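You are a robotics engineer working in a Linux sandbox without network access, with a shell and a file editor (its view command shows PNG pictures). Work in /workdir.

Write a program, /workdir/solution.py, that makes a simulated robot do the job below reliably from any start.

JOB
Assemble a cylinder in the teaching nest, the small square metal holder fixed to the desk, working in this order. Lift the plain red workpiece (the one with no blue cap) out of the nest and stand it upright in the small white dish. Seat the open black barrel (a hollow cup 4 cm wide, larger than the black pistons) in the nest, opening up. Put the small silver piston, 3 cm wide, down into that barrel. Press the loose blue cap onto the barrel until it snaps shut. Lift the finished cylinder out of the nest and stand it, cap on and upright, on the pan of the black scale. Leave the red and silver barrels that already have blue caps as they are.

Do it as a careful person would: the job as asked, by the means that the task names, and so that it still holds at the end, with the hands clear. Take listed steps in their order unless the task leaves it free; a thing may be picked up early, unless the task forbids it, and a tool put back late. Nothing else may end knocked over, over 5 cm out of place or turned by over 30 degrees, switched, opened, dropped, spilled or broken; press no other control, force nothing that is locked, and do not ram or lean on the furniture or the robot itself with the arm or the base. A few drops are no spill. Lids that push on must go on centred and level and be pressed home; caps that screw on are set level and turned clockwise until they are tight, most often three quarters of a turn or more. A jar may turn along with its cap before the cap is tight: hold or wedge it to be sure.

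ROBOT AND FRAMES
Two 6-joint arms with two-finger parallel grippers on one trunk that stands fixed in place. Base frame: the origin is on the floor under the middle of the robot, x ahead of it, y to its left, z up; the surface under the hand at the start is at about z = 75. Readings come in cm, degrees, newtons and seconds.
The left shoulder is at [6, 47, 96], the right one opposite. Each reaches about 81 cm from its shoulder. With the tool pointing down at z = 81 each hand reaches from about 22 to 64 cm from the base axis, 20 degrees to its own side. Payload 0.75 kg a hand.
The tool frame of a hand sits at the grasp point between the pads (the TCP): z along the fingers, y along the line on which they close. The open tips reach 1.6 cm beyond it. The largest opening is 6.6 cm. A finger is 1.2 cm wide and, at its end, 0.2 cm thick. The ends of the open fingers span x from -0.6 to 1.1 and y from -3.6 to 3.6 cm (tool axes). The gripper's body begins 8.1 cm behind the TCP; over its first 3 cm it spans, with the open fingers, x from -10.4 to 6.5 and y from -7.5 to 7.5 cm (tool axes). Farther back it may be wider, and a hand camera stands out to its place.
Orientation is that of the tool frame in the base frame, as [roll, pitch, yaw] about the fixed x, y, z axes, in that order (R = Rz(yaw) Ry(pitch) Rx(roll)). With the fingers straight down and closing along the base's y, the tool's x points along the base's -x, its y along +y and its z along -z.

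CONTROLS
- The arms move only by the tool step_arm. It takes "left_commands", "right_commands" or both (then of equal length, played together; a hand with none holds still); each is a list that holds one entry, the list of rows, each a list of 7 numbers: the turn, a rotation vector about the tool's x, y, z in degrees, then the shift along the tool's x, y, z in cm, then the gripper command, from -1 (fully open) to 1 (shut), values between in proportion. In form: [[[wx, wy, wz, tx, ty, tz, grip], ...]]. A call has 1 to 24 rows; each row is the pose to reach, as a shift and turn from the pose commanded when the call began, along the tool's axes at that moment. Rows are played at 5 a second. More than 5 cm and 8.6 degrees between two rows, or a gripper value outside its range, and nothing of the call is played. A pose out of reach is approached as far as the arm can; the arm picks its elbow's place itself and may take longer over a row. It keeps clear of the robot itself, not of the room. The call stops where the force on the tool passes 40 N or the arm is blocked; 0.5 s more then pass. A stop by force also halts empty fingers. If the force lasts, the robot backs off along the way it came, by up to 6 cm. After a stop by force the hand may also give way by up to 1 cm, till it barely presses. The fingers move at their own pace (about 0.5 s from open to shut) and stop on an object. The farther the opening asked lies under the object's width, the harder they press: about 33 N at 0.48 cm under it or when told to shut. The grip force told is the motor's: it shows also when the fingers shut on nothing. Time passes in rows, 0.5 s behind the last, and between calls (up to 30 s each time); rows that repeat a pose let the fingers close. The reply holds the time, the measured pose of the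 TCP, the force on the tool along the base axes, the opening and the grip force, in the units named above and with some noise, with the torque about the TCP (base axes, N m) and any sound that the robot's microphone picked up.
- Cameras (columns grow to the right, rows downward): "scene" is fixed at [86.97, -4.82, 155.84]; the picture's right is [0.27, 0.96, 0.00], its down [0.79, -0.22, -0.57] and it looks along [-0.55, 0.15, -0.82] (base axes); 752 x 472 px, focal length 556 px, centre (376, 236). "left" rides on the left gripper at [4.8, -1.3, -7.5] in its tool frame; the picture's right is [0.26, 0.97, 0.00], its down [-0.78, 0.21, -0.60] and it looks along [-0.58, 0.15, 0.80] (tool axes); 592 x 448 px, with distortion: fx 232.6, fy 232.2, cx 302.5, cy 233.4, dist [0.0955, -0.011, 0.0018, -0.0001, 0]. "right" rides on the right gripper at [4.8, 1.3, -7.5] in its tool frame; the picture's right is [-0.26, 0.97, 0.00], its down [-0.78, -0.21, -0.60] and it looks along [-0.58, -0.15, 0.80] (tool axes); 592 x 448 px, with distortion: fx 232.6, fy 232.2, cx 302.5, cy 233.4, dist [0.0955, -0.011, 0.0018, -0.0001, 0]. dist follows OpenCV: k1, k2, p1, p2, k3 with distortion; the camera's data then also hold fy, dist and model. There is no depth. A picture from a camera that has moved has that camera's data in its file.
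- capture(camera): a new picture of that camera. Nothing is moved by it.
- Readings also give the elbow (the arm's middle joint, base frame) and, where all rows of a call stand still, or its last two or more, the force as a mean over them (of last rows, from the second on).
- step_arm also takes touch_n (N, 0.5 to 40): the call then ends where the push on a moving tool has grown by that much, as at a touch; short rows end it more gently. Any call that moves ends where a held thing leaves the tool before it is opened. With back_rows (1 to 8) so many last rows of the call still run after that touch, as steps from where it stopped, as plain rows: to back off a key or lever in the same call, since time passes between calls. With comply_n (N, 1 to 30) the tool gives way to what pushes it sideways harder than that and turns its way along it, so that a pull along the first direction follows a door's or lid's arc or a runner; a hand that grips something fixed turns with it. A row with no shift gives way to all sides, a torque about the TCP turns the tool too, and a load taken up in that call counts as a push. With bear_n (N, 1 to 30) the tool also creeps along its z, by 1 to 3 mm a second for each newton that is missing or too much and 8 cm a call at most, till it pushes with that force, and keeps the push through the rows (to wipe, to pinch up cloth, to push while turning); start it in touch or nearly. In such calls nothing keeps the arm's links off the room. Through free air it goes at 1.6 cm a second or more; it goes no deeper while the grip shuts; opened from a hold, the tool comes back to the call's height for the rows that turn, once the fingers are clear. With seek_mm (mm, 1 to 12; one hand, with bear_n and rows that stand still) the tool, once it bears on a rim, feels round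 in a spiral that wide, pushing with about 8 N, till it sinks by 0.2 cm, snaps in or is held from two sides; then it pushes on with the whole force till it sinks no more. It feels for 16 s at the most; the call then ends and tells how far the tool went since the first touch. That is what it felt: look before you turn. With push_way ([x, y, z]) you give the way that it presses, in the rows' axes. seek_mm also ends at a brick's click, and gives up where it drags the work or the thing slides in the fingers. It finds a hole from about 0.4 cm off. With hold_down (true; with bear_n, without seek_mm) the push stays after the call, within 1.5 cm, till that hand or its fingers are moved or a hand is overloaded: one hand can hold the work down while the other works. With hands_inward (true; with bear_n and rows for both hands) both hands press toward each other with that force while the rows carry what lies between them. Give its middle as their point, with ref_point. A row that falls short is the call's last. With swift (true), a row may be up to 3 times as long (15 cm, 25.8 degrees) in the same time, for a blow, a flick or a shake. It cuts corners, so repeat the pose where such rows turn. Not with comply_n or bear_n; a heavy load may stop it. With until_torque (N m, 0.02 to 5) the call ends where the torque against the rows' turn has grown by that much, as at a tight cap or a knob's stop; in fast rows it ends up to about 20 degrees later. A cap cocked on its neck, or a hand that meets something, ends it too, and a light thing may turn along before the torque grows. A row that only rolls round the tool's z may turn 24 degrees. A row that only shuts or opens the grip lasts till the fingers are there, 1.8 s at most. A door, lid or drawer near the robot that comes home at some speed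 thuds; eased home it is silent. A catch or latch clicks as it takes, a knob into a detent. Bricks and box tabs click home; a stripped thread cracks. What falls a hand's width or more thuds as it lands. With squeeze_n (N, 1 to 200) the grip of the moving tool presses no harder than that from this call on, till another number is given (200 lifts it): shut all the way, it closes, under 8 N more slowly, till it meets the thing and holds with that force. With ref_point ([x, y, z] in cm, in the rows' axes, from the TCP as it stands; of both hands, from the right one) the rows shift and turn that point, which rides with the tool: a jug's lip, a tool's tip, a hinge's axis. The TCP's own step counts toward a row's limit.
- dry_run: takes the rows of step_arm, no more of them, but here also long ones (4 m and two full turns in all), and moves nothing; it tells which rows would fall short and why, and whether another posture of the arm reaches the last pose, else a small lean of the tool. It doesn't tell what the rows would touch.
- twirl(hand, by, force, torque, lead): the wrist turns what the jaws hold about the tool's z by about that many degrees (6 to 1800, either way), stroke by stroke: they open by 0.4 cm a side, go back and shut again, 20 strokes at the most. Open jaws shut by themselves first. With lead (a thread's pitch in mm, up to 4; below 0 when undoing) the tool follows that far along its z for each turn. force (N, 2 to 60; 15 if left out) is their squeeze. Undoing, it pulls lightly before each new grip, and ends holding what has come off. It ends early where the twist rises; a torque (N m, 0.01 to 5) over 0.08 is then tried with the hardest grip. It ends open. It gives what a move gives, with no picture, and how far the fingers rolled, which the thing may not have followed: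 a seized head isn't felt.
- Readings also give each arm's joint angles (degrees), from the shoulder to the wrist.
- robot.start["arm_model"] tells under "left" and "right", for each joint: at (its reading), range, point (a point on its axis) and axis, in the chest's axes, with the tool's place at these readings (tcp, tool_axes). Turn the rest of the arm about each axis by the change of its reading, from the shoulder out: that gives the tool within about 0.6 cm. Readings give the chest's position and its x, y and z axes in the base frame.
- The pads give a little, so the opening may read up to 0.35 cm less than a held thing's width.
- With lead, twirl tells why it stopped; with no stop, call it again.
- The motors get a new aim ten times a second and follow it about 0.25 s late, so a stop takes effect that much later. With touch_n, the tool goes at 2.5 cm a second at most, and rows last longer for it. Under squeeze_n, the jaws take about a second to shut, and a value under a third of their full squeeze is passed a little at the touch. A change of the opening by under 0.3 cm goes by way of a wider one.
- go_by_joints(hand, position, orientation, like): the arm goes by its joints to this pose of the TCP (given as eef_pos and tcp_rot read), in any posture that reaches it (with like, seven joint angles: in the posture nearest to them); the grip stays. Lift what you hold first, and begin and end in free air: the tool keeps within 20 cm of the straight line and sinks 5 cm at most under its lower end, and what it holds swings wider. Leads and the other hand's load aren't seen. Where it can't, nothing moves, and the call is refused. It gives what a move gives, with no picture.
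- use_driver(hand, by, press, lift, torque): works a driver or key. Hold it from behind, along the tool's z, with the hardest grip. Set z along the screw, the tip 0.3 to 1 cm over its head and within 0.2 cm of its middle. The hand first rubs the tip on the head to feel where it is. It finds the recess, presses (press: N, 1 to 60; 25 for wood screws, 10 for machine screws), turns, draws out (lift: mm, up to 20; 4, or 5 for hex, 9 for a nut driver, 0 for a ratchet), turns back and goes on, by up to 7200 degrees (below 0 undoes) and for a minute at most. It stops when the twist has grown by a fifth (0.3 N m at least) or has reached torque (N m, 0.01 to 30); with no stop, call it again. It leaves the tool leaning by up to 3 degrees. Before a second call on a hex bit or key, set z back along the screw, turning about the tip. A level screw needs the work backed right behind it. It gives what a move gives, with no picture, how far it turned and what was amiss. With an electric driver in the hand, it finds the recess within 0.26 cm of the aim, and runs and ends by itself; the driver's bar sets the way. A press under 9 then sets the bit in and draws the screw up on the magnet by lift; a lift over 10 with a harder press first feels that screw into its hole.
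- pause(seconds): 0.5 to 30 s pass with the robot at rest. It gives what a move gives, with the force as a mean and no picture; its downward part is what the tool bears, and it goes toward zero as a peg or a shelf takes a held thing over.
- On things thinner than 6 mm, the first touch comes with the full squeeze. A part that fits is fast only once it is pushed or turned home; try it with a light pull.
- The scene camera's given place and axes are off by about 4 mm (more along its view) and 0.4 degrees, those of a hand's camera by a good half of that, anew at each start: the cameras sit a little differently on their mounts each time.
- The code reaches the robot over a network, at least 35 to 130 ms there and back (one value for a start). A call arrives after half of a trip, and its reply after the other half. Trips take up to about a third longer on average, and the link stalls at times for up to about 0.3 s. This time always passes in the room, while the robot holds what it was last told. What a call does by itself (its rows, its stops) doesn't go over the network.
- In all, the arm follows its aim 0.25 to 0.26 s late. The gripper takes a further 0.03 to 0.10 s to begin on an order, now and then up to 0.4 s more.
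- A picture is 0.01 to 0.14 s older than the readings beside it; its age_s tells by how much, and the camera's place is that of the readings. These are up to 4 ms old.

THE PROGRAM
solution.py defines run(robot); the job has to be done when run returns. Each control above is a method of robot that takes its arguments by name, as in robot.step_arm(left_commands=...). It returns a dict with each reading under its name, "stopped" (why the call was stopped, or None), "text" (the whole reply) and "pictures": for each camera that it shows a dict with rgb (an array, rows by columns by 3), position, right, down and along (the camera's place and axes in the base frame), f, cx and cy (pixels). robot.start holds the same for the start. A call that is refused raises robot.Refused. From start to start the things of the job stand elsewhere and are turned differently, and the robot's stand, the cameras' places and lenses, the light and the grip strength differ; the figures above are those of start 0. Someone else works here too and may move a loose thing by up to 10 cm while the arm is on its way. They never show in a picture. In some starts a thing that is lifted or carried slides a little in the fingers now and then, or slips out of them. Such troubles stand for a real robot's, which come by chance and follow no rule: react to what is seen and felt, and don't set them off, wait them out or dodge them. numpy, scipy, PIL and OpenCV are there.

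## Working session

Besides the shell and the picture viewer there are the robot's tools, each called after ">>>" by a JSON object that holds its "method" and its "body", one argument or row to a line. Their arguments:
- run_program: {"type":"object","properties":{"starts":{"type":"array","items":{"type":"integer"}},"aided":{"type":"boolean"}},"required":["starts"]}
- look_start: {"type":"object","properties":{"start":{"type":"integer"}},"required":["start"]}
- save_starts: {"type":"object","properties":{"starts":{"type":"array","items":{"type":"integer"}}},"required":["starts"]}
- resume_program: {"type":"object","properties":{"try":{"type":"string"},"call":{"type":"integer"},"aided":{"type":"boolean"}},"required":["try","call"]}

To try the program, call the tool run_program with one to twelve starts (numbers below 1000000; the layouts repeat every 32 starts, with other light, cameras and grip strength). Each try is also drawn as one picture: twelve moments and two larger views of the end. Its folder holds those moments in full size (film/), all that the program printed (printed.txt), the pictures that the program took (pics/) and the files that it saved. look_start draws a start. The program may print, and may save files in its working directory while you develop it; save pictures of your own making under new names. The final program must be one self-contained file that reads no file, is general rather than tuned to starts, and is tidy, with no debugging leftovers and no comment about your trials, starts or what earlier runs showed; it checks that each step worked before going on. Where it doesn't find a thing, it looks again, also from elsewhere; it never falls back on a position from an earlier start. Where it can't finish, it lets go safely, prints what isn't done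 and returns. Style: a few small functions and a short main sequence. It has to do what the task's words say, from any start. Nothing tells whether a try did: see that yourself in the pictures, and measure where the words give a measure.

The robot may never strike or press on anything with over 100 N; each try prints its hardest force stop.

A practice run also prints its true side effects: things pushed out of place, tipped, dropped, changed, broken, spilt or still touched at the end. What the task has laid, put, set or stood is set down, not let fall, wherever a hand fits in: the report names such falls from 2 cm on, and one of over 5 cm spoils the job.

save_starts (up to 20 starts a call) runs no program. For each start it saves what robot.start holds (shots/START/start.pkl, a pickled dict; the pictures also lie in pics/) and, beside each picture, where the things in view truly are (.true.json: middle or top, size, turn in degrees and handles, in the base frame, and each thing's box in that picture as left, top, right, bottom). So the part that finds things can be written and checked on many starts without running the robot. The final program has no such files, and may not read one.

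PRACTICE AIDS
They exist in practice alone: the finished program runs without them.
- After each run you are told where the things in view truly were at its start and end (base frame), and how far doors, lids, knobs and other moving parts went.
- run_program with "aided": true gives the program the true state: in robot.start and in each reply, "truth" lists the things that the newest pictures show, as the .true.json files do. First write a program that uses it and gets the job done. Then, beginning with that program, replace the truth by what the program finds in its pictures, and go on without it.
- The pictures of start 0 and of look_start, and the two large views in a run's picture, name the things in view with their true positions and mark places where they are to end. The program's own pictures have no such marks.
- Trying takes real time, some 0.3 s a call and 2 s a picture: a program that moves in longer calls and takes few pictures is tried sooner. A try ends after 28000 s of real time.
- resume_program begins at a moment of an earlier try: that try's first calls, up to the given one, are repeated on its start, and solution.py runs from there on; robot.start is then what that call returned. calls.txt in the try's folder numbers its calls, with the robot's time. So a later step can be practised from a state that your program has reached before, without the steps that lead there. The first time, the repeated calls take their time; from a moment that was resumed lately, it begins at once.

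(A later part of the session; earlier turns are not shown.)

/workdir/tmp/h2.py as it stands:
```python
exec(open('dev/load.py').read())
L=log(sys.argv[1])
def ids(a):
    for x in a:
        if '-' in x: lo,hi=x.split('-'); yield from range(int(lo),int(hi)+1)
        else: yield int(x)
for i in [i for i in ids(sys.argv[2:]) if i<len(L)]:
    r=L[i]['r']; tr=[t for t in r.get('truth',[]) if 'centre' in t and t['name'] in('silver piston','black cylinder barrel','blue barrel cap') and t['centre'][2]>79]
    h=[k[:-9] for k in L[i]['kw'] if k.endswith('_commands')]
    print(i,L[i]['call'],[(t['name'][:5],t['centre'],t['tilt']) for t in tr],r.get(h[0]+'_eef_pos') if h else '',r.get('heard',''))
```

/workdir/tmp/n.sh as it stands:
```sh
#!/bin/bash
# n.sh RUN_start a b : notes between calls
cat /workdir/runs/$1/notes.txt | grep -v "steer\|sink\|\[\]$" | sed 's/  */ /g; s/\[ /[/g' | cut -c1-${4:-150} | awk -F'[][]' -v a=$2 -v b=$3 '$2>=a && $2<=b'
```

>>> {"method": "run_program", "body": {
  "starts": [98,102,81,99,100,101,103,104,105,106,107,108],
  "aided": true
}}

```text
start 98: the program ran to its end; ended at 699 s after 317 calls; force stops 0; side effects: black barrel is still touched; black barrel/cap is still touched; picture: runs/032_start98/film.png
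truly, at the start (base frame, cm): red workpiece middle [47.5, -6.3, 80.0], turned 172.0 degrees; white weighing dish top [29.4, 10.7, 75.2], turned 60.0 degrees; black cylinder barrel middle [56.8, -23.7, 76.2], turned -90.0 degrees; teaching nest on the desk top [48.5, -6.5, 78.8], turned -90.0 degrees; silver piston middle [59.7, -8.5, 76.4], turned -90.0 degrees; black cylinder barrel top [56.8, -23.7, 75.3], turned -90.0 degrees; parts scale pan top [58.8, 13.0, 76.8], turned -90.0 degrees; blue barrel cap middle [50.0, -24.0, 77.8], turned -90.0 degrees; red cylinder barrel middle [50.0, -24.0, 76.2], turned -90.0 degrees; blue barrel cap middle [50.0, -16.0, 77.8], turned -90.0 degrees; white weighing dish middle [29.4, 10.7, 75.6], turned 60.0 degrees; silver cylinder barrel middle [50.0, -16.0, 76.2], turned -90.0 degrees; grey workpiece pallet middle [54.5, -40.0, 75.6], turned -90.0 degrees; parts scale tare button middle [48.4, 7.5, 76.9], slid to -0.0 (shut 0.0, open 0.2); blue barrel cap middle [65.0, -24.0, 75.5], turned -90.0 degrees; feed key middle [68.9, -38.0, 78.4], slid to -0.0 (shut 0.0, open 0.2)
truly, at the end (base frame, cm): black cylinder barrel middle [49.1, -6.8, 80.8], turned -61.0 degrees; teaching nest on the desk top [48.5, -6.5, 78.8], turned -90.0 degrees; black cylinder barrel top [49.6, -6.8, 80.0], turned -61.0 degrees; parts scale pan top [58.8, 13.0, 76.8], turned -90.0 degrees; blue barrel cap middle [48.4, -6.8, 82.2], turned -70.0 degrees; blue barrel cap middle [50.0, -16.0, 77.8], turned -90.0 degrees; silver cylinder barrel middle [50.0, -16.0, 76.2], turned -90.0 degrees; marker pen middle [54.0, 0.0, 75.9], turned -2.0 degrees; yellow piston tray middle [62.0, -11.0, 75.8], turned -90.0 degrees; blue barrel cap middle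 [50.0, -24.0, 77.8], turned -90.0 degrees; black piston middle [64.3, -8.5, 76.4], turned -90.0 degrees; red cylinder barrel middle [50.0, -24.0, 76.2], turned -90.0 degrees; black piston middle [64.3, -13.5, 76.4], turned -90.0 degrees; parts scale middle [57.0, 13.0, 75.9], turned -90.0 degrees; grey workpiece pallet middle [54.5, -40.0, 75.6], turned -90.0 degrees; feed key middle [68.9, -38.0, 78.4], slid to -0.0 (shut 0.0, open 0.2)
truly, parts that move: parts scale tare button slides from 0 (shut) to 2 (open) mm: -0 at the start, -0 to -0 on the way, -0 at the end; feed key slides from 0 (shut) to 2 (open) mm: -0 at the start, -0 to -0 on the way, -0 at the end
Setback: the fingers have not closed on the finished cylinder
Setback: the finished cylinder lies askew in the fingers
Setback: something is in the left hand's way
Setback: something is in the left hand's way
Setback: something is in the left hand's way
Setback: something is in the left hand's way
Setback: something is in the left hand's way
Setback: something is in the left hand's way
Setback: something is in the left hand's way
Setback: something is in the left hand's way
Not done: stand the cylinder on the scale
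Setback: something is in the left hand's way

start 102: the program ran to its end; ended at 367 s after 199 calls; force stops 0; side effects: none; picture: runs/032_start102/film.png
truly, at the start (base frame, cm): red workpiece middle [53.1, -6.2, 80.0], turned 115.0 degrees; white weighing dish top [45.3, -6.7, 75.2], turned -111.0 degrees; black cylinder barrel middle [63.8, -23.0, 76.2], turned -134.0 degrees; teaching nest on the desk top [53.5, -6.5, 78.8], turned -90.0 degrees; silver piston middle [64.7, -8.5, 76.4], turned -90.0 degrees; black cylinder barrel top [63.8, -23.0, 75.3], turned -134.0 degrees; parts scale pan top [63.8, 13.0, 76.8], turned -90.0 degrees; parts scale tare button middle [53.4, 7.5, 76.9], slid to -0.0 (shut 0.0, open 0.2); white weighing dish middle [45.3, -6.7, 75.6], turned -111.0 degrees; marker pen middle [59.0, 0.0, 75.9], turned -2.0 degrees; parts scale middle [62.0, 13.0, 75.9], turned -90.0 degrees; blue barrel cap middle [55.0, -16.0, 77.8], turned -90.0 degrees; blue barrel cap middle [55.0, -24.0, 77.8], turned -90.0 degrees; silver cylinder barrel middle [55.0, -16.0, 76.2], turned -90.0 degrees; red cylinder barrel middle [55.0, -24.0, 76.2], turned -90.0 degrees
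truly, at the end (base frame, cm): red workpiece middle [45.6, -6.5, 76.6], turned 118.0 degrees; white weighing dish top [45.5, -6.5, 75.2], turned -111.0 degrees; black cylinder barrel middle [62.3, 12.6, 78.0], turned -84.0 degrees; teaching nest on the desk top [53.5, -6.5, 78.8], turned -90.0 degrees; black cylinder barrel top [62.3, 12.6, 77.1], turned -84.0 degrees; parts scale pan top [63.8, 13.0, 76.8], turned -90.0 degrees; blue barrel cap middle [55.0, -24.0, 77.8], turned -90.0 degrees; red cylinder barrel middle [55.0, -24.0, 76.2], turned -90.0 degrees; blue barrel cap middle [55.0, -16.0, 77.8], turned -90.0 degrees; grey workpiece pallet middle [59.5, -40.0, 75.6], turned -90.0 degrees; silver cylinder barrel middle [55.0, -16.0, 76.2], turned -90.0 degrees; white weighing dish middle [45.5, -6.5, 75.6], turned -111.0 degrees; parts scale tare button middle [53.4, 7.5, 76.9], slid to -0.0 (shut 0.0, open 0.2); blue barrel cap middle [62.3, 12.6, 79.6], turned -22.0 degrees; parts scale middle [62.0, 13.0, 75.9], turned -90.0 degrees; cross screwdriver middle [53.5, -64.0, 76.5], turned -87.0 degrees
truly, parts that move: parts scale tare button slides from 0 (shut) to 2 (open) mm: -0 at the start, -0 to -0 on the way, -0 at the end; feed key slides from 0 (shut) to 2 (open) mm: -0 at the start, -0 to -0 on the way, -0 at the end
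The cylinder is assembled and stands on the scale.

start 81: the program ran to its end; ended at 383 s after 195 calls; force stops 0; side effects: none; picture: runs/032_start81/film.png
truly, at the start (base frame, cm): red workpiece middle [48.5, -1.5, 80.0], turned -90.0 degrees; white weighing dish top [26.2, 11.9, 75.2], turned 77.0 degrees; black cylinder barrel middle [70.4, -24.9, 76.2], turned -101.0 degrees; teaching nest on the desk top [48.5, -1.5, 78.8], turned -90.0 degrees; silver piston middle [59.7, -3.5, 76.4], turned -90.0 degrees; black cylinder barrel top [70.4, -24.9, 75.3], turned -101.0 degrees; parts scale pan top [58.8, 18.0, 76.8], turned -90.0 degrees; white weighing dish middle [26.2, 11.9, 75.6], turned 77.0 degrees; parts scale tare button middle [48.4, 12.5, 76.9], slid to -0.0 (shut 0.0, open 0.2); marker pen middle [54.0, 5.0, 75.9], turned -2.0 degrees; blue barrel cap middle [50.0, -19.0, 77.8], turned -90.0 degrees; blue barrel cap middle [50.0, -11.0, 77.8], turned -90.0 degrees; parts scale middle [57.0, 18.0, 75.9], turned -90.0 degrees; silver cylinder barrel middle [50.0, -11.0, 76.2], turned -90.0 degrees; red cylinder barrel middle [50.0, -19.0, 76.2], turned -90.0 degrees; yellow piston tray middle [62.0, -6.0, 75.8], turned -90.0 degrees
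truly, at the end (base frame, cm): black cylinder barrel middle [57.4, 17.8, 78.0], turned -85.0 degrees; teaching nest on the desk top [48.5, -1.5, 78.8], turned -90.0 degrees; black cylinder barrel top [57.4, 17.8, 77.1], turned -85.0 degrees; parts scale pan top [58.8, 18.0, 76.8], turned -90.0 degrees; blue barrel cap middle [50.0, -19.0, 77.8], turned -90.0 degrees; grey workpiece pallet middle [54.5, -35.0, 75.6], turned -90.0 degrees; red cylinder barrel middle [50.0, -19.0, 76.2], turned -90.0 degrees; white weighing dish middle [26.2, 12.0, 75.6], turned 77.0 degrees; parts scale tare button middle [48.4, 12.5, 76.9], slid to -0.0 (shut 0.0, open 0.2); blue barrel cap middle [57.4, 17.8, 79.6], turned -66.0 degrees; blue barrel cap middle [50.0, -11.0, 77.8], turned -90.0 degrees; parts scale middle [57.0, 18.0, 75.9], turned -90.0 degrees; silver cylinder barrel middle [50.0, -11.0, 76.2], turned -90.0 degrees; cross screwdriver middle [48.5, -59.0, 76.5], turned -87.0 degrees; feed key middle [68.9, -33.0, 78.4], slid to -0.0 (shut 0.0, open 0.2); swing key middle [68.9, -37.5, 78.4], slid to -0.0 (shut 0.0, open 0.2)
truly, parts that move: parts scale tare button slides from 0 (shut) to 2 (open) mm: -0 at the start, -0 to -0 on the way, -0 at the end; feed key slides from 0 (shut) to 2 (open) mm: -0 at the start, -0 to -0 on the way, -0 at the end; swing key slides from 0 (shut) to 2 (open) mm: -0 at the start, -0 to -0 on the way, -0 at the end; test key slides from 0 (shut) to 2 (open) mm: -0 at the start, -0 to -0 on the way, -0 at the end
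The cylinder is assembled and stands on the scale.

start 99: the program ran to its end; ended at 320 s after 186 calls; force stops 0; side effects: none; picture: runs/032_start99/film.png
truly, at the start (base frame, cm): red workpiece middle [48.5, -6.5, 80.0], turned -90.0 degrees; white weighing dish top [28.7, 1.5, 75.2], turned 133.0 degrees; black cylinder barrel middle [57.0, -25.1, 76.2], turned -18.0 degrees; teaching nest on the desk top [48.5, -6.5, 78.8], turned -90.0 degrees; silver piston middle [59.7, -8.5, 76.4], turned -90.0 degrees; black cylinder barrel top [57.0, -25.1, 75.3], turned -18.0 degrees; parts scale pan top [58.8, 13.0, 76.8], turned -90.0 degrees; white weighing dish middle [28.7, 1.5, 75.6], turned 133.0 degrees; parts scale tare button middle [48.4, 7.5, 76.9], slid to -0.0 (shut 0.0, open 0.2); blue barrel cap middle [50.0, -24.0, 77.8], turned -90.0 degrees; blue barrel cap middle [50.0, -16.0, 77.8], turned -90.0 degrees; red cylinder barrel middle [50.0, -24.0, 76.2], turned -90.0 degrees; silver cylinder barrel middle [50.0, -16.0, 76.2], turned -90.0 degrees; marker pen middle [54.0, 0.0, 75.9], turned -2.0 degrees; parts scale middle [57.0, 13.0, 75.9], turned -90.0 degrees; grey workpiece pallet middle [54.5, -40.0, 75.6], turned -90.0 degrees
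truly, at the end (base frame, cm): red workpiece middle [28.9, 1.9, 76.6], turned -69.0 degrees; white weighing dish top [28.8, 1.7, 75.2], turned 133.0 degrees; black cylinder barrel middle [57.3, 12.8, 78.0], turned -2.0 degrees; teaching nest on the desk top [48.5, -6.5, 78.8], turned -90.0 degrees; black cylinder barrel top [57.3, 12.8, 77.1], turned -2.0 degrees; parts scale pan top [58.8, 13.0, 76.8], turned -90.0 degrees; blue barrel cap middle [50.0, -24.0, 77.8], turned -90.0 degrees; red cylinder barrel middle [50.0, -24.0, 76.2], turned -90.0 degrees; grey workpiece pallet middle [54.5, -40.0, 75.6], turned -90.0 degrees; blue barrel cap middle [50.0, -16.0, 77.8], turned -90.0 degrees; silver cylinder barrel middle [50.0, -16.0, 76.2], turned -90.0 degrees; blue barrel cap middle [57.3, 12.8, 79.6], turned -72.0 degrees; parts scale tare button middle [48.4, 7.5, 76.9], slid to -0.0 (shut 0.0, open 0.2); parts scale middle [57.0, 13.0, 75.9], turned -90.0 degrees; cross screwdriver middle [48.5, -64.0, 76.5], turned -87.0 degrees; feed key middle [68.9, -38.0, 78.4], slid to -0.0 (shut 0.0, open 0.2)
truly, parts that move: parts scale tare button slides from 0 (shut) to 2 (open) mm: -0 at the start, -0 to -0 on the way, -0 at the end; feed key slides from 0 (shut) to 2 (open) mm: -0 at the start, -0 to -0 on the way, -0 at the end
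The cylinder is assembled and stands on the scale.

start 100: the program ran to its end; ended at 372 s after 207 calls; force stops 0; side effects: none; picture: runs/032_start100/film.png
truly, at the start (base frame, cm): red workpiece middle [48.5, 3.5, 80.0], turned -90.0 degrees; white weighing dish top [39.0, 24.8, 75.2], turned 142.0 degrees; black cylinder barrel middle [57.9, -11.5, 76.2], turned -6.0 degrees; teaching nest on the desk top [48.5, 3.5, 78.8], turned -90.0 degrees; silver piston middle [59.7, 1.5, 76.4], turned -90.0 degrees; black cylinder barrel top [57.9, -11.5, 75.3], turned -6.0 degrees; parts scale pan top [58.8, 23.0, 76.8], turned -90.0 degrees; white weighing dish middle [39.0, 24.8, 75.6], turned 142.0 degrees; parts scale tare button middle [48.4, 17.5, 76.9], slid to -0.0 (shut 0.0, open 0.2); parts scale middle [57.0, 23.0, 75.9], turned -90.0 degrees; marker pen middle [54.0, 10.0, 75.9], turned -2.0 degrees; blue barrel cap middle [50.0, -6.0, 77.8], turned -90.0 degrees; blue barrel cap middle [50.0, -14.0, 77.8], turned -90.0 degrees; silver cylinder barrel middle [50.0, -6.0, 76.2], turned -90.0 degrees; red cylinder barrel middle [50.0, -14.0, 76.2], turned -90.0 degrees; black piston middle [64.3, 1.5, 76.4], turned -90.0 degrees
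truly, at the end (base frame, cm): red workpiece middle [39.0, 24.3, 76.6], turned -35.0 degrees; white weighing dish top [39.0, 24.8, 75.2], turned 142.0 degrees; black cylinder barrel middle [57.4, 23.0, 78.0], turned 65.0 degrees; teaching nest on the desk top [48.5, 3.5, 78.8], turned -90.0 degrees; black cylinder barrel top [57.4, 23.0, 77.1], turned 65.0 degrees; parts scale pan top [58.8, 23.0, 76.8], turned -90.0 degrees; white weighing dish middle [39.0, 24.8, 75.6], turned 142.0 degrees; parts scale tare button middle [48.4, 17.5, 76.9], slid to -0.0 (shut 0.0, open 0.2); grey workpiece pallet middle [54.5, -30.0, 75.6], turned -90.0 degrees; blue barrel cap middle [57.4, 23.0, 79.6], turned -80.0 degrees; cross screwdriver middle [48.5, -54.0, 76.5], turned -87.0 degrees; blue barrel cap middle [50.0, -14.0, 77.8], turned -90.0 degrees; parts scale middle [57.0, 23.0, 75.9], turned -90.0 degrees; red cylinder barrel middle [50.0, -14.0, 76.2], turned -90.0 degrees; marker pen middle [54.0, 10.0, 75.9], turned -2.0 degrees; blue barrel cap middle [50.0, -6.0, 77.8], turned -90.0 degrees
truly, parts that move: parts scale tare button slides from 0 (shut) to 2 (open) mm: -0 at the start, -0 to -0 on the way, -0 at the end; feed key slides from 0 (shut) to 2 (open) mm: -0 at the start, -0 to -0 on the way, -0 at the end; swing key slides from 0 (shut) to 2 (open) mm: -0 at the start, -0 to -0 on the way, -0 at the end
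Setback: the cap has not snapped shut
Setback: the cap had to be pressed on again
The cylinder is assembled and stands on the scale.

start 101: the program ran to its end; ended at 304 s after 183 calls; force stops 0; side effects: none; picture: runs/032_start101/film.png
truly, at the start (base frame, cm): red workpiece middle [48.5, -1.5, 80.0], turned -90.0 degrees; white weighing dish top [32.9, 2.2, 75.2], turned -94.0 degrees; black cylinder barrel middle [56.8, -17.6, 76.2], turned -97.0 degrees; teaching nest on the desk top [48.5, -1.5, 78.8], turned -90.0 degrees; silver piston middle [59.7, -3.5, 76.4], turned -90.0 degrees; black cylinder barrel top [56.8, -17.6, 75.3], turned -97.0 degrees; parts scale pan top [58.8, 18.0, 76.8], turned -90.0 degrees; blue barrel cap middle [50.0, -19.0, 77.8], turned -90.0 degrees; red cylinder barrel middle [50.0, -19.0, 76.2], turned -90.0 degrees; blue barrel cap middle [50.0, -11.0, 77.8], turned -90.0 degrees; white weighing dish middle [32.9, 2.2, 75.6], turned -94.0 degrees; silver cylinder barrel middle [50.0, -11.0, 76.2], turned -90.0 degrees; parts scale tare button middle [48.4, 12.5, 76.9], slid to -0.0 (shut 0.0, open 0.2); grey workpiece pallet middle [54.5, -35.0, 75.6], turned -90.0 degrees; marker pen middle [54.0, 5.0, 75.9], turned -2.0 degrees; blue barrel cap middle [65.0, -19.0, 75.5], turned -90.0 degrees
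truly, at the end (base frame, cm): red workpiece middle [33.0, 2.3, 76.6], turned -76.0 degrees; white weighing dish top [32.9, 2.2, 75.2], turned -94.0 degrees; black cylinder barrel middle [57.8, 17.8, 78.0], turned -40.0 degrees; teaching nest on the desk top [48.5, -1.5, 78.8], turned -90.0 degrees; black cylinder barrel top [57.8, 17.8, 77.1], turned -40.0 degrees; parts scale pan top [58.8, 18.0, 76.8], turned -90.0 degrees; blue barrel cap middle [50.0, -19.0, 77.8], turned -90.0 degrees; grey workpiece pallet middle [54.5, -35.0, 75.6], turned -90.0 degrees; red cylinder barrel middle [50.0, -19.0, 76.2], turned -90.0 degrees; parts scale tare button middle [48.4, 12.5, 76.9], slid to -0.0 (shut 0.0, open 0.2); blue barrel cap middle [57.8, 17.8, 79.5], turned -36.0 degrees; blue barrel cap middle [50.0, -11.0, 77.8], turned -90.0 degrees; parts scale middle [57.0, 18.0, 75.9], turned -90.0 degrees; silver cylinder barrel middle [50.0, -11.0, 76.2], turned -90.0 degrees; cross screwdriver middle [48.5, -59.0, 76.5], turned -87.0 degrees; white weighing dish middle [32.9, 2.2, 75.6], turned -94.0 degrees
truly, parts that move: parts scale tare button slides from 0 (shut) to 2 (open) mm: -0 at the start, -0 to -0 on the way, -0 at the end; feed key slides from 0 (shut) to 2 (open) mm: -0 at the start, -0 to -0 on the way, -0 at the end
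The cylinder is assembled and stands on the scale.

start 103: the program ran to its end; ended at 317 s after 186 calls; force stops 0; side effects: none; picture: runs/032_start103/film.png
truly, at the start (base frame, cm): red workpiece middle [47.9, -1.9, 80.0], turned 158.0 degrees; white weighing dish top [31.3, 8.0, 75.2], turned -75.0 degrees; black cylinder barrel middle [56.6, -17.7, 76.2], turned 66.0 degrees; teaching nest on the desk top [48.5, -1.5, 78.8], turned -90.0 degrees; silver piston middle [59.7, -3.5, 76.4], turned -90.0 degrees; black cylinder barrel top [56.6, -17.7, 75.3], turned 66.0 degrees; parts scale pan top [58.8, 18.0, 76.8], turned -90.0 degrees; white weighing dish middle [31.3, 8.0, 75.6], turned -75.0 degrees; parts scale tare button middle [48.4, 12.5, 76.9], slid to -0.0 (shut 0.0, open 0.2); blue barrel cap middle [50.0, -19.0, 77.8], turned -90.0 degrees; blue barrel cap middle [50.0, -11.0, 77.8], turned -90.0 degrees; red cylinder barrel middle [50.0, -19.0, 76.2], turned -90.0 degrees; silver cylinder barrel middle [50.0, -11.0, 76.2], turned -90.0 degrees; marker pen middle [54.0, 5.0, 75.9], turned -2.0 degrees; parts scale middle [57.0, 18.0, 75.9], turned -90.0 degrees; grey workpiece pallet middle [54.5, -35.0, 75.6], turned -90.0 degrees
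truly, at the end (base frame, cm): red workpiece middle [31.6, 8.4, 76.6], turned 176.0 degrees; white weighing dish top [31.4, 8.3, 75.2], turned -75.0 degrees; black cylinder barrel middle [57.3, 18.0, 78.0], turned 89.0 degrees; teaching nest on the desk top [48.5, -1.5, 78.8], turned -90.0 degrees; black cylinder barrel top [57.3, 18.0, 77.1], turned 89.0 degrees; parts scale pan top [58.8, 18.0, 76.8], turned -90.0 degrees; blue barrel cap middle [50.0, -19.0, 77.8], turned -90.0 degrees; grey workpiece pallet middle [54.5, -35.0, 75.6], turned -90.0 degrees; red cylinder barrel middle [50.0, -19.0, 76.2], turned -90.0 degrees; parts scale tare button middle [48.4, 12.5, 76.9], slid to -0.0 (shut 0.0, open 0.2); blue barrel cap middle [57.3, 18.0, 79.6], turned -67.0 degrees; blue barrel cap middle [50.0, -11.0, 77.8], turned -90.0 degrees; white weighing dish middle [31.4, 8.3, 75.6], turned -75.0 degrees; parts scale middle [57.0, 18.0, 75.9], turned -90.0 degrees; cross screwdriver middle [48.5, -59.0, 76.5], turned -87.0 degrees; silver cylinder barrel middle [50.0, -11.0, 76.2], turned -90.0 degrees
truly, parts that move: parts scale tare button slides from 0 (shut) to 2 (open) mm: -0 at the start, -0 to -0 on the way, -0 at the end; feed key slides from 0 (shut) to 2 (open) mm: -0 at the start, -0 to -0 on the way, -0 at the end
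The cylinder is assembled and stands on the scale.

start 104: the program ran to its end; ended at 312 s after 186 calls; force stops 0; side effects: none; picture: runs/032_start104/film.png
truly, at the start (base frame, cm): red workpiece middle [48.5, -6.5, 80.0], turned -90.0 degrees; white weighing dish top [40.0, 7.6, 75.2], turned 102.0 degrees; black cylinder barrel middle [58.8, -23.0, 76.2], turned 23.0 degrees; teaching nest on the desk top [48.5, -6.5, 78.8], turned -90.0 degrees; silver piston middle [59.7, -8.5, 76.4], turned -90.0 degrees; black cylinder barrel top [58.8, -23.0, 75.3], turned 23.0 degrees; parts scale pan top [58.8, 13.0, 76.8], turned -90.0 degrees; white weighing dish middle [40.0, 7.6, 75.6], turned 102.0 degrees; parts scale tare button middle [48.4, 7.5, 76.9], slid to -0.0 (shut 0.0, open 0.2); parts scale middle [57.0, 13.0, 75.9], turned -90.0 degrees; marker pen middle [54.0, 0.0, 75.9], turned -2.0 degrees; blue barrel cap middle [50.0, -16.0, 77.8], turned -90.0 degrees; blue barrel cap middle [50.0, -24.0, 77.8], turned -90.0 degrees; silver cylinder barrel middle [50.0, -16.0, 76.2], turned -90.0 degrees; red cylinder barrel middle [50.0, -24.0, 76.2], turned -90.0 degrees
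truly, at the end (base frame, cm): red workpiece middle [40.5, 7.7, 76.6], turned -59.0 degrees; white weighing dish top [40.1, 7.8, 75.2], turned 102.0 degrees; black cylinder barrel middle [57.4, 12.6, 78.0], turned 29.0 degrees; teaching nest on the desk top [48.5, -6.5, 78.8], turned -90.0 degrees; black cylinder barrel top [57.4, 12.6, 77.1], turned 29.0 degrees; parts scale pan top [58.8, 13.0, 76.8], turned -90.0 degrees; blue barrel cap middle [50.0, -24.0, 77.8], turned -90.0 degrees; red cylinder barrel middle [50.0, -24.0, 76.2], turned -90.0 degrees; grey workpiece pallet middle [54.5, -40.0, 75.6], turned -90.0 degrees; blue barrel cap middle [50.0, -16.0, 77.8], turned -90.0 degrees; silver cylinder barrel middle [50.0, -16.0, 76.2], turned -90.0 degrees; white weighing dish middle [40.1, 7.8, 75.6], turned 102.0 degrees; blue barrel cap middle [57.4, 12.6, 79.6], turned -86.0 degrees; parts scale tare button middle [48.4, 7.5, 76.9], slid to -0.0 (shut 0.0, open 0.2); parts scale middle [57.0, 13.0, 75.9], turned -90.0 degrees; cross screwdriver middle [48.5, -64.0, 76.5], turned -87.0 degrees
truly, parts that move: parts scale tare button slides from 0 (shut) to 2 (open) mm: -0 at the start, -0 to -0 on the way, -0 at the end; feed key slides from 0 (shut) to 2 (open) mm: -0 at the start, -0 to -0 on the way, -0 at the end; swing key slides from 0 (shut) to 2 (open) mm: -0 at the start, -0 to -0 on the way, -0 at the end
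The cylinder is assembled and stands on the scale.

start 105: the program ran to its end; ended at 336 s after 191 calls; force stops 0; side effects: none; picture: runs/032_start105/film.png
truly, at the start (base frame, cm): red workpiece middle [43.5, -1.5, 80.0], turned -90.0 degrees; white weighing dish top [29.6, 6.7, 75.2], turned -127.0 degrees; black cylinder barrel middle [66.5, -19.5, 76.2], turned 108.0 degrees; teaching nest on the desk top [43.5, -1.5, 78.8], turned -90.0 degrees; silver piston middle [54.7, -3.5, 76.4], turned -90.0 degrees; black cylinder barrel top [66.5, -19.5, 75.3], turned 108.0 degrees; parts scale pan top [53.8, 18.0, 76.8], turned -90.0 degrees; parts scale tare button middle [43.4, 12.5, 76.9], slid to -0.0 (shut 0.0, open 0.2); marker pen middle [49.0, 5.0, 75.9], turned -2.0 degrees; parts scale middle [52.0, 18.0, 75.9], turned -90.0 degrees; white weighing dish middle [29.6, 6.7, 75.6], turned -127.0 degrees; blue barrel cap middle [45.0, -11.0, 77.8], turned -90.0 degrees; blue barrel cap middle [45.0, -19.0, 77.8], turned -90.0 degrees; silver cylinder barrel middle [45.0, -11.0, 76.2], turned -90.0 degrees; red cylinder barrel middle [45.0, -19.0, 76.2], turned -90.0 degrees; black piston middle [59.3, -3.5, 76.4], turned -90.0 degrees
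truly, at the end (base frame, cm): red workpiece middle [29.9, 7.3, 76.6], turned -75.0 degrees; white weighing dish top [29.7, 6.9, 75.2], turned -127.0 degrees; black cylinder barrel middle [52.4, 17.7, 78.0], turned 141.0 degrees; teaching nest on the desk top [43.5, -1.5, 78.8], turned -90.0 degrees; black cylinder barrel top [52.4, 17.7, 77.1], turned 141.0 degrees; parts scale pan top [53.8, 18.0, 76.8], turned -90.0 degrees; grey workpiece pallet middle [49.5, -35.0, 75.6], turned -90.0 degrees; blue barrel cap middle [45.0, -19.0, 77.8], turned -90.0 degrees; red cylinder barrel middle [45.0, -19.0, 76.2], turned -90.0 degrees; blue barrel cap middle [52.4, 17.7, 79.6], turned -46.0 degrees; parts scale tare button middle [43.4, 12.5, 76.9], slid to -0.0 (shut 0.0, open 0.2); parts scale middle [52.0, 18.0, 75.9], turned -90.0 degrees; blue barrel cap middle [45.0, -11.0, 77.8], turned -90.0 degrees; silver cylinder barrel middle [45.0, -11.0, 76.2], turned -90.0 degrees; cross screwdriver middle [43.5, -59.0, 76.5], turned -87.0 degrees; feed key middle [63.9, -33.0, 78.4], slid to -0.0 (shut 0.0, open 0.2)
truly, parts that move: parts scale tare button slides from 0 (shut) to 2 (open) mm: -0 at the start, -0 to -0 on the way, -0 at the end; feed key slides from 0 (shut) to 2 (open) mm: -0 at the start, -0 to -0 on the way, -0 at the end; swing key slides from 0 (shut) to 2 (open) mm: -0 at the start, -0 to -0 on the way, -0 at the end
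The cylinder is assembled and stands on the scale.

start 106: the program ran to its end; ended at 325 s after 188 calls; force stops 0; side effects: none; picture: runs/032_start106/film.png
truly, at the start (base frame, cm): red workpiece middle [48.5, -6.5, 80.0], turned -90.0 degrees; white weighing dish top [34.9, 16.6, 75.2], turned 35.0 degrees; black cylinder barrel middle [58.5, -20.9, 76.2], turned -66.0 degrees; teaching nest on the desk top [48.5, -6.5, 78.8], turned -90.0 degrees; silver piston middle [59.7, -8.5, 76.4], turned -90.0 degrees; black cylinder barrel top [58.5, -20.9, 75.3], turned -66.0 degrees; parts scale pan top [58.8, 13.0, 76.8], turned -90.0 degrees; white weighing dish middle [34.9, 16.6, 75.6], turned 35.0 degrees; parts scale tare button middle [48.4, 7.5, 76.9], slid to -0.0 (shut 0.0, open 0.2); blue barrel cap middle [50.0, -16.0, 77.8], turned -90.0 degrees; blue barrel cap middle [50.0, -24.0, 77.8], turned -90.0 degrees; silver cylinder barrel middle [50.0, -16.0, 76.2], turned -90.0 degrees; red cylinder barrel middle [50.0, -24.0, 76.2], turned -90.0 degrees; parts scale middle [57.0, 13.0, 75.9], turned -90.0 degrees; marker pen middle [54.0, 0.0, 75.9], turned -2.0 degrees; yellow piston tray middle [62.0, -11.0, 75.8], turned -90.0 degrees
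truly, at the end (base frame, cm): red workpiece middle [34.9, 16.8, 76.6], turned -144.0 degrees; white weighing dish top [34.9, 16.6, 75.2], turned 35.0 degrees; black cylinder barrel middle [56.7, 13.5, 78.0], turned -64.0 degrees; teaching nest on the desk top [48.5, -6.5, 78.8], turned -90.0 degrees; black cylinder barrel top [56.7, 13.5, 77.1], turned -64.0 degrees; parts scale pan top [58.8, 13.0, 76.8], turned -90.0 degrees; blue barrel cap middle [50.0, -24.0, 77.8], turned -90.0 degrees; white weighing dish middle [34.9, 16.6, 75.6], turned 35.0 degrees; red cylinder barrel middle [50.0, -24.0, 76.2], turned -90.0 degrees; grey workpiece pallet middle [54.5, -40.0, 75.6], turned -90.0 degrees; blue barrel cap middle [50.0, -16.0, 77.8], turned -90.0 degrees; silver cylinder barrel middle [50.0, -16.0, 76.2], turned -90.0 degrees; blue barrel cap middle [56.7, 13.5, 79.6], turned -76.0 degrees; parts scale tare button middle [48.4, 7.5, 76.9], slid to -0.0 (shut 0.0, open 0.2); parts scale middle [57.0, 13.0, 75.9], turned -90.0 degrees; cross screwdriver middle [48.5, -64.0, 76.5], turned -87.0 degrees
truly, parts that move: parts scale tare button slides from 0 (shut) to 2 (open) mm: -0 at the start, -0 to -0 on the way, -0 at the end; feed key slides from 0 (shut) to 2 (open) mm: -0 at the start, -0 to -0 on the way, -0 at the end
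The cylinder is assembled and stands on the scale.

start 107: the program ran to its end; ended at 326 s after 181 calls; force stops 0; side effects: none; picture: runs/032_start107/film.png
truly, at the start (base frame, cm): red workpiece middle [48.5, -1.5, 80.0], turned -90.0 degrees; white weighing dish top [38.8, 13.4, 75.2], turned 175.0 degrees; black cylinder barrel middle [55.6, -17.6, 76.2], turned -5.0 degrees; teaching nest on the desk top [48.5, -1.5, 78.8], turned -90.0 degrees; silver piston middle [59.7, -3.5, 76.4], turned -90.0 degrees; black cylinder barrel top [55.6, -17.6, 75.3], turned -5.0 degrees; parts scale pan top [58.8, 18.0, 76.8], turned -90.0 degrees; blue barrel cap middle [50.0, -11.0, 77.8], turned -90.0 degrees; blue barrel cap middle [50.0, -19.0, 77.8], turned -90.0 degrees; silver cylinder barrel middle [50.0, -11.0, 76.2], turned -90.0 degrees; red cylinder barrel middle [50.0, -19.0, 76.2], turned -90.0 degrees; white weighing dish middle [38.8, 13.4, 75.6], turned 175.0 degrees; parts scale tare button middle [48.4, 12.5, 76.9], slid to -0.0 (shut 0.0, open 0.2); marker pen middle [54.0, 5.0, 75.9], turned -2.0 degrees; grey workpiece pallet middle [54.5, -35.0, 75.6], turned -90.0 degrees; yellow piston tray middle [62.0, -6.0, 75.8], turned -90.0 degrees
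truly, at the end (base frame, cm): red workpiece middle [39.2, 13.1, 76.6], turned -133.0 degrees; white weighing dish top [38.9, 13.4, 75.2], turned 175.0 degrees; black cylinder barrel middle [57.3, 17.8, 78.0], turned 50.0 degrees; teaching nest on the desk top [48.5, -1.5, 78.8], turned -90.0 degrees; black cylinder barrel top [57.3, 17.8, 77.1], turned 50.0 degrees; parts scale pan top [58.8, 18.0, 76.8], turned -90.0 degrees; blue barrel cap middle [50.0, -19.0, 77.8], turned -90.0 degrees; grey workpiece pallet middle [54.5, -35.0, 75.6], turned -90.0 degrees; red cylinder barrel middle [50.0, -19.0, 76.2], turned -90.0 degrees; white weighing dish middle [38.9, 13.4, 75.6], turned 175.0 degrees; parts scale tare button middle [48.4, 12.5, 76.9], slid to -0.0 (shut 0.0, open 0.2); blue barrel cap middle [57.3, 17.8, 79.6], turned -46.0 degrees; blue barrel cap middle [50.0, -11.0, 77.8], turned -90.0 degrees; parts scale middle [57.0, 18.0, 75.9], turned -90.0 degrees; silver cylinder barrel middle [50.0, -11.0, 76.2], turned -90.0 degrees; cross screwdriver middle [48.5, -59.0, 76.5], turned -87.0 degrees
truly, parts that move: parts scale tare button slides from 0 (shut) to 2 (open) mm: -0 at the start, -0 to -0 on the way, -0 at the end; feed key slides from 0 (shut) to 2 (open) mm: -0 at the start, -0 to -0 on the way, -0 at the end
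The cylinder is assembled and stands on the scale.

start 108: the program ran to its end; ended at 308 s after 180 calls; force stops 0; side effects: none; picture: runs/032_start108/film.png
truly, at the start (base frame, cm): red workpiece middle [43.5, -1.5, 80.0], turned -90.0 degrees; white weighing dish top [23.1, 1.2, 75.2], turned -161.0 degrees; black cylinder barrel middle [51.0, -18.6, 76.2], turned 73.0 degrees; teaching nest on the desk top [43.5, -1.5, 78.8], turned -90.0 degrees; silver piston middle [54.7, -3.5, 76.4], turned -90.0 degrees; black cylinder barrel top [51.0, -18.6, 75.3], turned 73.0 degrees; parts scale pan top [53.8, 18.0, 76.8], turned -90.0 degrees; parts scale tare button middle [43.4, 12.5, 76.9], slid to -0.0 (shut 0.0, open 0.2); white weighing dish middle [23.1, 1.2, 75.6], turned -161.0 degrees; marker pen middle [49.0, 5.0, 75.9], turned -2.0 degrees; parts scale middle [52.0, 18.0, 75.9], turned -90.0 degrees; blue barrel cap middle [45.0, -11.0, 77.8], turned -90.0 degrees; blue barrel cap middle [45.0, -19.0, 77.8], turned -90.0 degrees; silver cylinder barrel middle [45.0, -11.0, 76.2], turned -90.0 degrees; red cylinder barrel middle [45.0, -19.0, 76.2], turned -90.0 degrees; yellow piston tray middle [57.0, -6.0, 75.8], turned -90.0 degrees
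truly, at the end (base frame, cm): red workpiece middle [23.3, 1.7, 76.6], turned -23.0 degrees; white weighing dish top [23.1, 1.2, 75.2], turned -161.0 degrees; black cylinder barrel middle [52.4, 18.0, 78.0], turned 108.0 degrees; teaching nest on the desk top [43.5, -1.5, 78.8], turned -90.0 degrees; black cylinder barrel top [52.4, 18.0, 77.1], turned 108.0 degrees; parts scale pan top [53.8, 18.0, 76.8], turned -90.0 degrees; blue barrel cap middle [45.0, -19.0, 77.8], turned -90.0 degrees; grey workpiece pallet middle [49.5, -35.0, 75.6], turned -90.0 degrees; red cylinder barrel middle [45.0, -19.0, 76.2], turned -90.0 degrees; blue barrel cap middle [52.4, 18.0, 79.6], turned -48.0 degrees; parts scale tare button middle [43.4, 12.5, 76.9], slid to -0.0 (shut 0.0, open 0.2); parts scale middle [52.0, 18.0, 75.9], turned -90.0 degrees; blue barrel cap middle [45.0, -11.0, 77.8], turned -90.0 degrees; silver cylinder barrel middle [45.0, -11.0, 76.2], turned -90.0 degrees; cross screwdriver middle [43.5, -59.0, 76.5], turned -87.0 degrees; feed key middle [63.9, -33.0, 78.4], slid to -0.0 (shut 0.0, open 0.2)
truly, parts that move: parts scale tare button slides from 0 (shut) to 2 (open) mm: -0 at the start, -0 to -0 on the way, -0 at the end; feed key slides from 0 (shut) to 2 (open) mm: -0 at the start, -0 to -0 on the way, -0 at the end
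The cylinder is assembled and stands on the scale.
```

```bash
cd /workdir; tail -22 /tmp/bash_jobs.1000/31279a151b56/stdout; tmp/n.sh 032_start98 140 215 170; python3 tmp/h2.py 032_start98 160-205 | cut -c1-200 | grep -v capture
```

```text
    print("dropping", TODO[0].name)
    _run(robot)
_run = run
run = dev(main)
5 0 er piston 0 -> 175 share 0.99 [ 0.1   0.28 -2.21] BAD
8 0  blue cap 173 -> 9 share 0.79 [-0.38  0.85  0.15] BAD
9 0 er piston 127 -> 134 share 0.56 [-0.75  1.16  1.12] 
13 0 er piston 128 -> 126 share 0.77 [-0.48  0.22  0.74] 
14 0 ck barrel 0 -> 5 share 0.82 [ 0.38  0.94 -0.8 ] 
14 2 ck barrel 0 -> 4 share 0.89 [-0.21  0.44 -0.85] 
20 0  blue cap 173 -> 9 share 0.83 [-0.22 -0.35  0.17] BAD
20 2  blue cap 173 -> 8 share 0.84 [-0.35 -0.64 -0.27] BAD
21 2 er piston 96 -> 95 share 0.74 [ 0.22  0.72 -1.25] 
24 0  blue cap 0 -> 3 share 0.97 [-0.18  0.04  0.75] 
25 0 er piston 127 -> 124 share 0.88 [-0.42 -0.18  0.72] 
31 2 er piston 0 -> 178 share 0.90 [ 0.07 -0.08 -1.65] BAD
39 2 er piston 0 -> 178 share 0.87 [-0.05  0.51 -1.48] BAD
20.03457798692915

real	15m6.805s
user	25m25.747s
sys	1m40.177s
[154] right measure finished cylinder [48.72 -6.1 79.13] [-0.29 -0.6 ] 0.82
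[154] inspect finished cylinder [-0.13 -0.21 0.21]
[160] sight scale [(0.22, 0.22, [56.2, 11.2, 75.2])]
[163] plan finished cylinder left [(0.0, 4, [50.0, 31.0, 99.0, 0.0, 47.0, -0.0])]
[166] left calibrate [0. 0.3 0.25] 0.97
[166] stray finished cylinder [34.5 12.5 76.3] [31.63 13.38 77.7 ] 28.09 0.18
[166] plan finished cylinder left [(0.0, 4, [46.0, 26.0, 106.0, 0.0, 43.0, -0.0])]
[168] stray finished cylinder [35.25 17. 76.3 ] [32.08 13.11 75.45] 96.17 0.29
[168] plan finished cylinder left [(0.1, 10, [50.0, 43.0, 75.0, 0.0, 52.0, -0.0])]
[170] stray finished cylinder [41. 5. 76.3] [44.33 7.77 77.67] 52.88 0.3
[170] sight finished cylinder [(0.65, 0.65, [48.1, -6.1, 78.8])]
[170] plan finished cylinder left [(2.6, 40, [48.0, 53.0, 61.0, 24.0, 30.0, -36.0]), (2.1, 40, [28.0, 46.0, 78.0, 49.0, 31.0, -75.0])]
[172] left measure finished cylinder [47.8 -6.55 78.2 ] [-2.94 -3.24] 0.78
[174] left follow finished cylinder [47.42 -6.88 78.64] [-0.85 0.34] 0.23 skew [3.04 -1.81 -2.58]
[175] left measure finished cylinder [47.74 -6.97 78.55] [-0.1 -0.15] 0.78
[177] left follow finished cylinder [47.68 -6.95 78.54] [-0.1 0.21] 0.83 skew [3.16 -1.91 -2.68]
[179] left follow finished cylinder [47.6 -7. 78.56] [0.14 0.08] 0.81 skew [3.17 -1.68 -2.67]
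[186] grasp [0.22 0.1 0.2 ]
[191] TROUBLE the fingers have not closed on the finished cylinder
[196] plan finished cylinder left [(0.9, 4, [52.0, 33.0, 95.0, -5.0, 53.0, 47.0])]
[199] stray finished cylinder [34.75 12.75 76.3 ] [32.44 12.15 76.67] 81.66 0.33
[199] plan finished cylinder left [(1.2, 4, [24.0, 7.0, 141.0, -7.0, 31.0, 21.0])]
[202] stray finished cylinder [30.25 37.75 76.3 ] [33.68 35.55 77.57] 149.64 0.08
[202] plan finished cylinder left [(1.5, 4, [28.0, 1.0, 150.0, -7.0, 27.0, 7.0])]
[204] stray finished cylinder [25.5 37.75 76.3 ] [24.4 34.79 79.82] 91.34 0.22
[204] sight finished cylinder [(0.65, 0.65, [48.2, -6.0, 78.8])]
[204] plan finished cylinder left [(3.1, 40, [56.0, 54.0, 57.0, -26.0, 35.0, 35.0]), (2.1, 40, [44.0, 48.0, 75.0, -46.0, 37.0, 69.0])]
[207] left measure finished cylinder [48.19 -7.43 79.4 ] [-2.15 1.63] 0.78
[209] left follow finished cylinder [48.03 -7.14 79.22] [0.01 -0.2 ] 0.85 skew [3.08 1.04 -2.48]
[211] left follow finished cylinder [47.96 -7.18 79.24] [-0.06 0.16] 0.85 skew [3.19 0.91 -2.58]
[214] left follow finished cylinder [47.93 -7.19 79.2 ] [-0.19 0.18] 0.85 skew [3.13 1.06 -2.52]
[214] grasp [0.08 0.04 -0.08]
161 step_arm [('black', [48.6, -6.0, 80.0], 0), ('silve', [48.6, -6.0, 80.2], 0), ('blue ', [48.6, -6.0, 81.6], 0)] [27.88, 8.21, 107.13] 
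162 step_arm [('black', [48.6, -6.0, 80.0], 0), ('silve', [48.6, -6.0, 80.2], 0), ('blue ', [48.6, -6.0, 81.6], 0)] [39.19, -30.21, 103.94] 
164 step_arm [('black', [48.6, -6.0, 80.0], 0), ('silve', [48.6, -6.0, 80.2], 0), ('blue ', [48.6, -6.0, 81.6], 0)] [35.13, -33.82, 97.89] 
165 step_arm [('black', [48.6, -6.0, 80.0], 0), ('silve', [48.6, -6.0, 80.2], 0), ('blue ', [48.6, -6.0, 81.6], 0)] [35.03, 11.84, 85.07] 
167 step_arm [('black', [48.6, -6.0, 80.0], 0), ('silve', [48.6, -6.0, 80.2], 0), ('blue ', [48.6, -6.0, 81.6], 0)] [35.79, 16.45, 85.12] 
169 step_arm [('black', [48.6, -6.0, 80.0], 0), ('silve', [48.6, -6.0, 80.2], 0), ('blue ', [48.6, -6.0, 81.6], 0)] [41.16, 4.97, 85.11] 
171 step_arm [('black', [48.6, -6.0, 80.0], 0), ('silve', [48.6, -6.0, 80.2], 0), ('blue ', [48.6, -6.0, 81.6], 0)] [46.8, -3.03, 86.56] 
173 step_arm [('black', [48.6, -6.0, 80.0], 0), ('silve', [48.6, -6.0, 80.2], 0), ('blue ', [48.6, -6.0, 81.6], 0)] [47.19, -6.45, 84.29] 
176 step_arm [('black', [48.6, -6.0, 80.0], 0), ('silve', [48.6, -6.0, 80.2], 0), ('blue ', [48.6, -6.0, 81.6], 0)] [47.62, -6.51, 82.62] 
178 step_arm [('black', [48.6, -6.0, 80.0], 0), ('silve', [48.6, -6.0, 80.2], 0), ('blue ', [48.6, -6.0, 81.6], 0)] [47.61, -6.51, 81.62] 
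180 step_arm [('black', [48.6, -6.0, 80.0], 0), ('silve', [48.6, -6.0, 80.2], 0), ('blue ', [48.6, -6.0, 81.6], 0)] [47.63, -6.46, 81.66] 
181 step_arm [('black', [48.6, -6.0, 80.0], 0), ('silve', [48.6, -6.0, 80.2], 0), ('blue ', [48.6, -6.0, 81.6], 0)] [47.61, -6.45, 81.71] 
182 step_arm [('black', [48.6, -6.0, 80.0], 0), ('silve', [48.6, -6.0, 80.2], 0), ('blue ', [48.6, -6.0, 81.6], 0)] [47.63, -6.43, 81.71] 
183 step_arm [('black', [48.6, -6.0, 80.0], 0), ('silve', [48.6, -6.0, 80.2], 0), ('blue ', [48.6, -6.0, 81.6], 0)] [47.66, -6.43, 81.76] 
184 step_arm [('black', [48.6, -6.0, 80.0], 0), ('silve', [48.6, -6.0, 80.2], 0), ('blue ', [48.6, -6.0, 81.6], 0)] [47.66, -6.41, 81.76] 
185 step_arm [('black', [48.6, -6.0, 80.0], 0), ('silve', [48.6, -6.0, 80.2], 0), ('blue ', [48.6, -6.0, 81.6], 0)] [47.68, -6.42, 81.77] 
186 step_arm [('black', [48.6, -6.0, 80.0], 0), ('silve', [48.6, -6.0, 80.2], 0), ('blue ', [48.6, -6.0, 81.6], 0)] [47.71, -6.41, 81.79] 
187 step_arm [('black', [48.6, -6.0, 80.0], 0), ('silve', [48.6, -6.0, 80.2], 0), ('blue ', [48.6, -6.0, 81.6], 0)] [47.75, -6.37, 81.77] 
188 step_arm [('black', [48.7, -5.9, 80.1], 3), ('silve', [48.7, -5.9, 80.3], 3), ('blue ', [48.8, -5.9, 81.6], 3)] [48.01, -6.29, 81.82] 
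189 step_arm [('black', [48.7, -5.9, 80.1], 3), ('silve', [48.7, -5.9, 80.3], 3), ('blue ', [48.8, -5.9, 81.7], 3)] [48.01, -6.29, 81.84] 
190 step_arm [('black', [48.7, -6.0, 80.0], 0), ('silve', [48.7, -6.0, 80.2], 0), ('blue ', [48.7, -6.0, 81.6], 0)] [48.02, -6.37, 81.9] 
191 step_arm [('black', [48.7, -6.0, 80.0], 0), ('silve', [48.7, -6.0, 80.2], 0), ('blue ', [48.7, -6.0, 81.6], 0)] [48.08, -6.28, 84.91] 
192 go_by_joints [('black', [48.7, -6.0, 80.0], 0), ('silve', [48.7, -6.0, 80.2], 0), ('blue ', [48.7, -6.0, 81.6], 0)]  
193 step_arm [('black', [48.7, -6.0, 80.0], 0), ('silve', [48.7, -6.0, 80.2], 0), ('blue ', [48.7, -6.0, 81.6], 0)] [28.04, 7.7, 106.21] 
194 go_by_joints [('black', [48.7, -6.0, 80.0], 0), ('silve', [48.7, -6.0, 80.2], 0), ('blue ', [48.7, -6.0, 81.6], 0)]  
195 step_arm [('black', [48.7, -6.0, 80.0], 0), ('silve', [48.7, -6.0, 80.2], 0), ('blue ', [48.7, -6.0, 81.6], 0)] [39.29, -30.3, 104.02] 
197 step_arm [('black', [48.7, -6.0, 80.0], 0), ('silve', [48.7, -6.0, 80.2], 0), ('blue ', [48.7, -6.0, 81.6], 0)] [35.24, -33.86, 97.89] 
198 step_arm [('black', [48.7, -6.0, 80.0], 0), ('silve', [48.7, -6.0, 80.2], 0), ('blue ', [48.7, -6.0, 81.6], 0)] [35.5, 12.48, 85.12] 
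200 step_arm [('black', [48.7, -6.0, 80.0], 0), ('silve', [48.7, -6.0, 80.2], 0), ('blue ', [48.7, -6.0, 81.6], 0)] [31.16, 37.61, 85.81] 
201 step_arm [('black', [48.7, -6.0, 80.0], 0), ('silve', [48.7, -6.0, 80.2], 0), ('blue ', [48.7, -6.0, 81.6], 0)] [31.16, 37.61, 85.23] 
203 step_arm [('black', [48.7, -6.0, 80.0], 0), ('silve', [48.7, -6.0, 80.2], 0), ('blue ', [48.7, -6.0, 81.6], 0)] [26.42, 37.37, 85.24] 
205 step_arm [('black', [48.7, -6.0, 80.0], 0), ('silve', [48.7, -6.0, 80.2], 0), ('blue ', [48.7, -6.0, 81.6], 0)] [44.84, 10.33, 89.49] 
```

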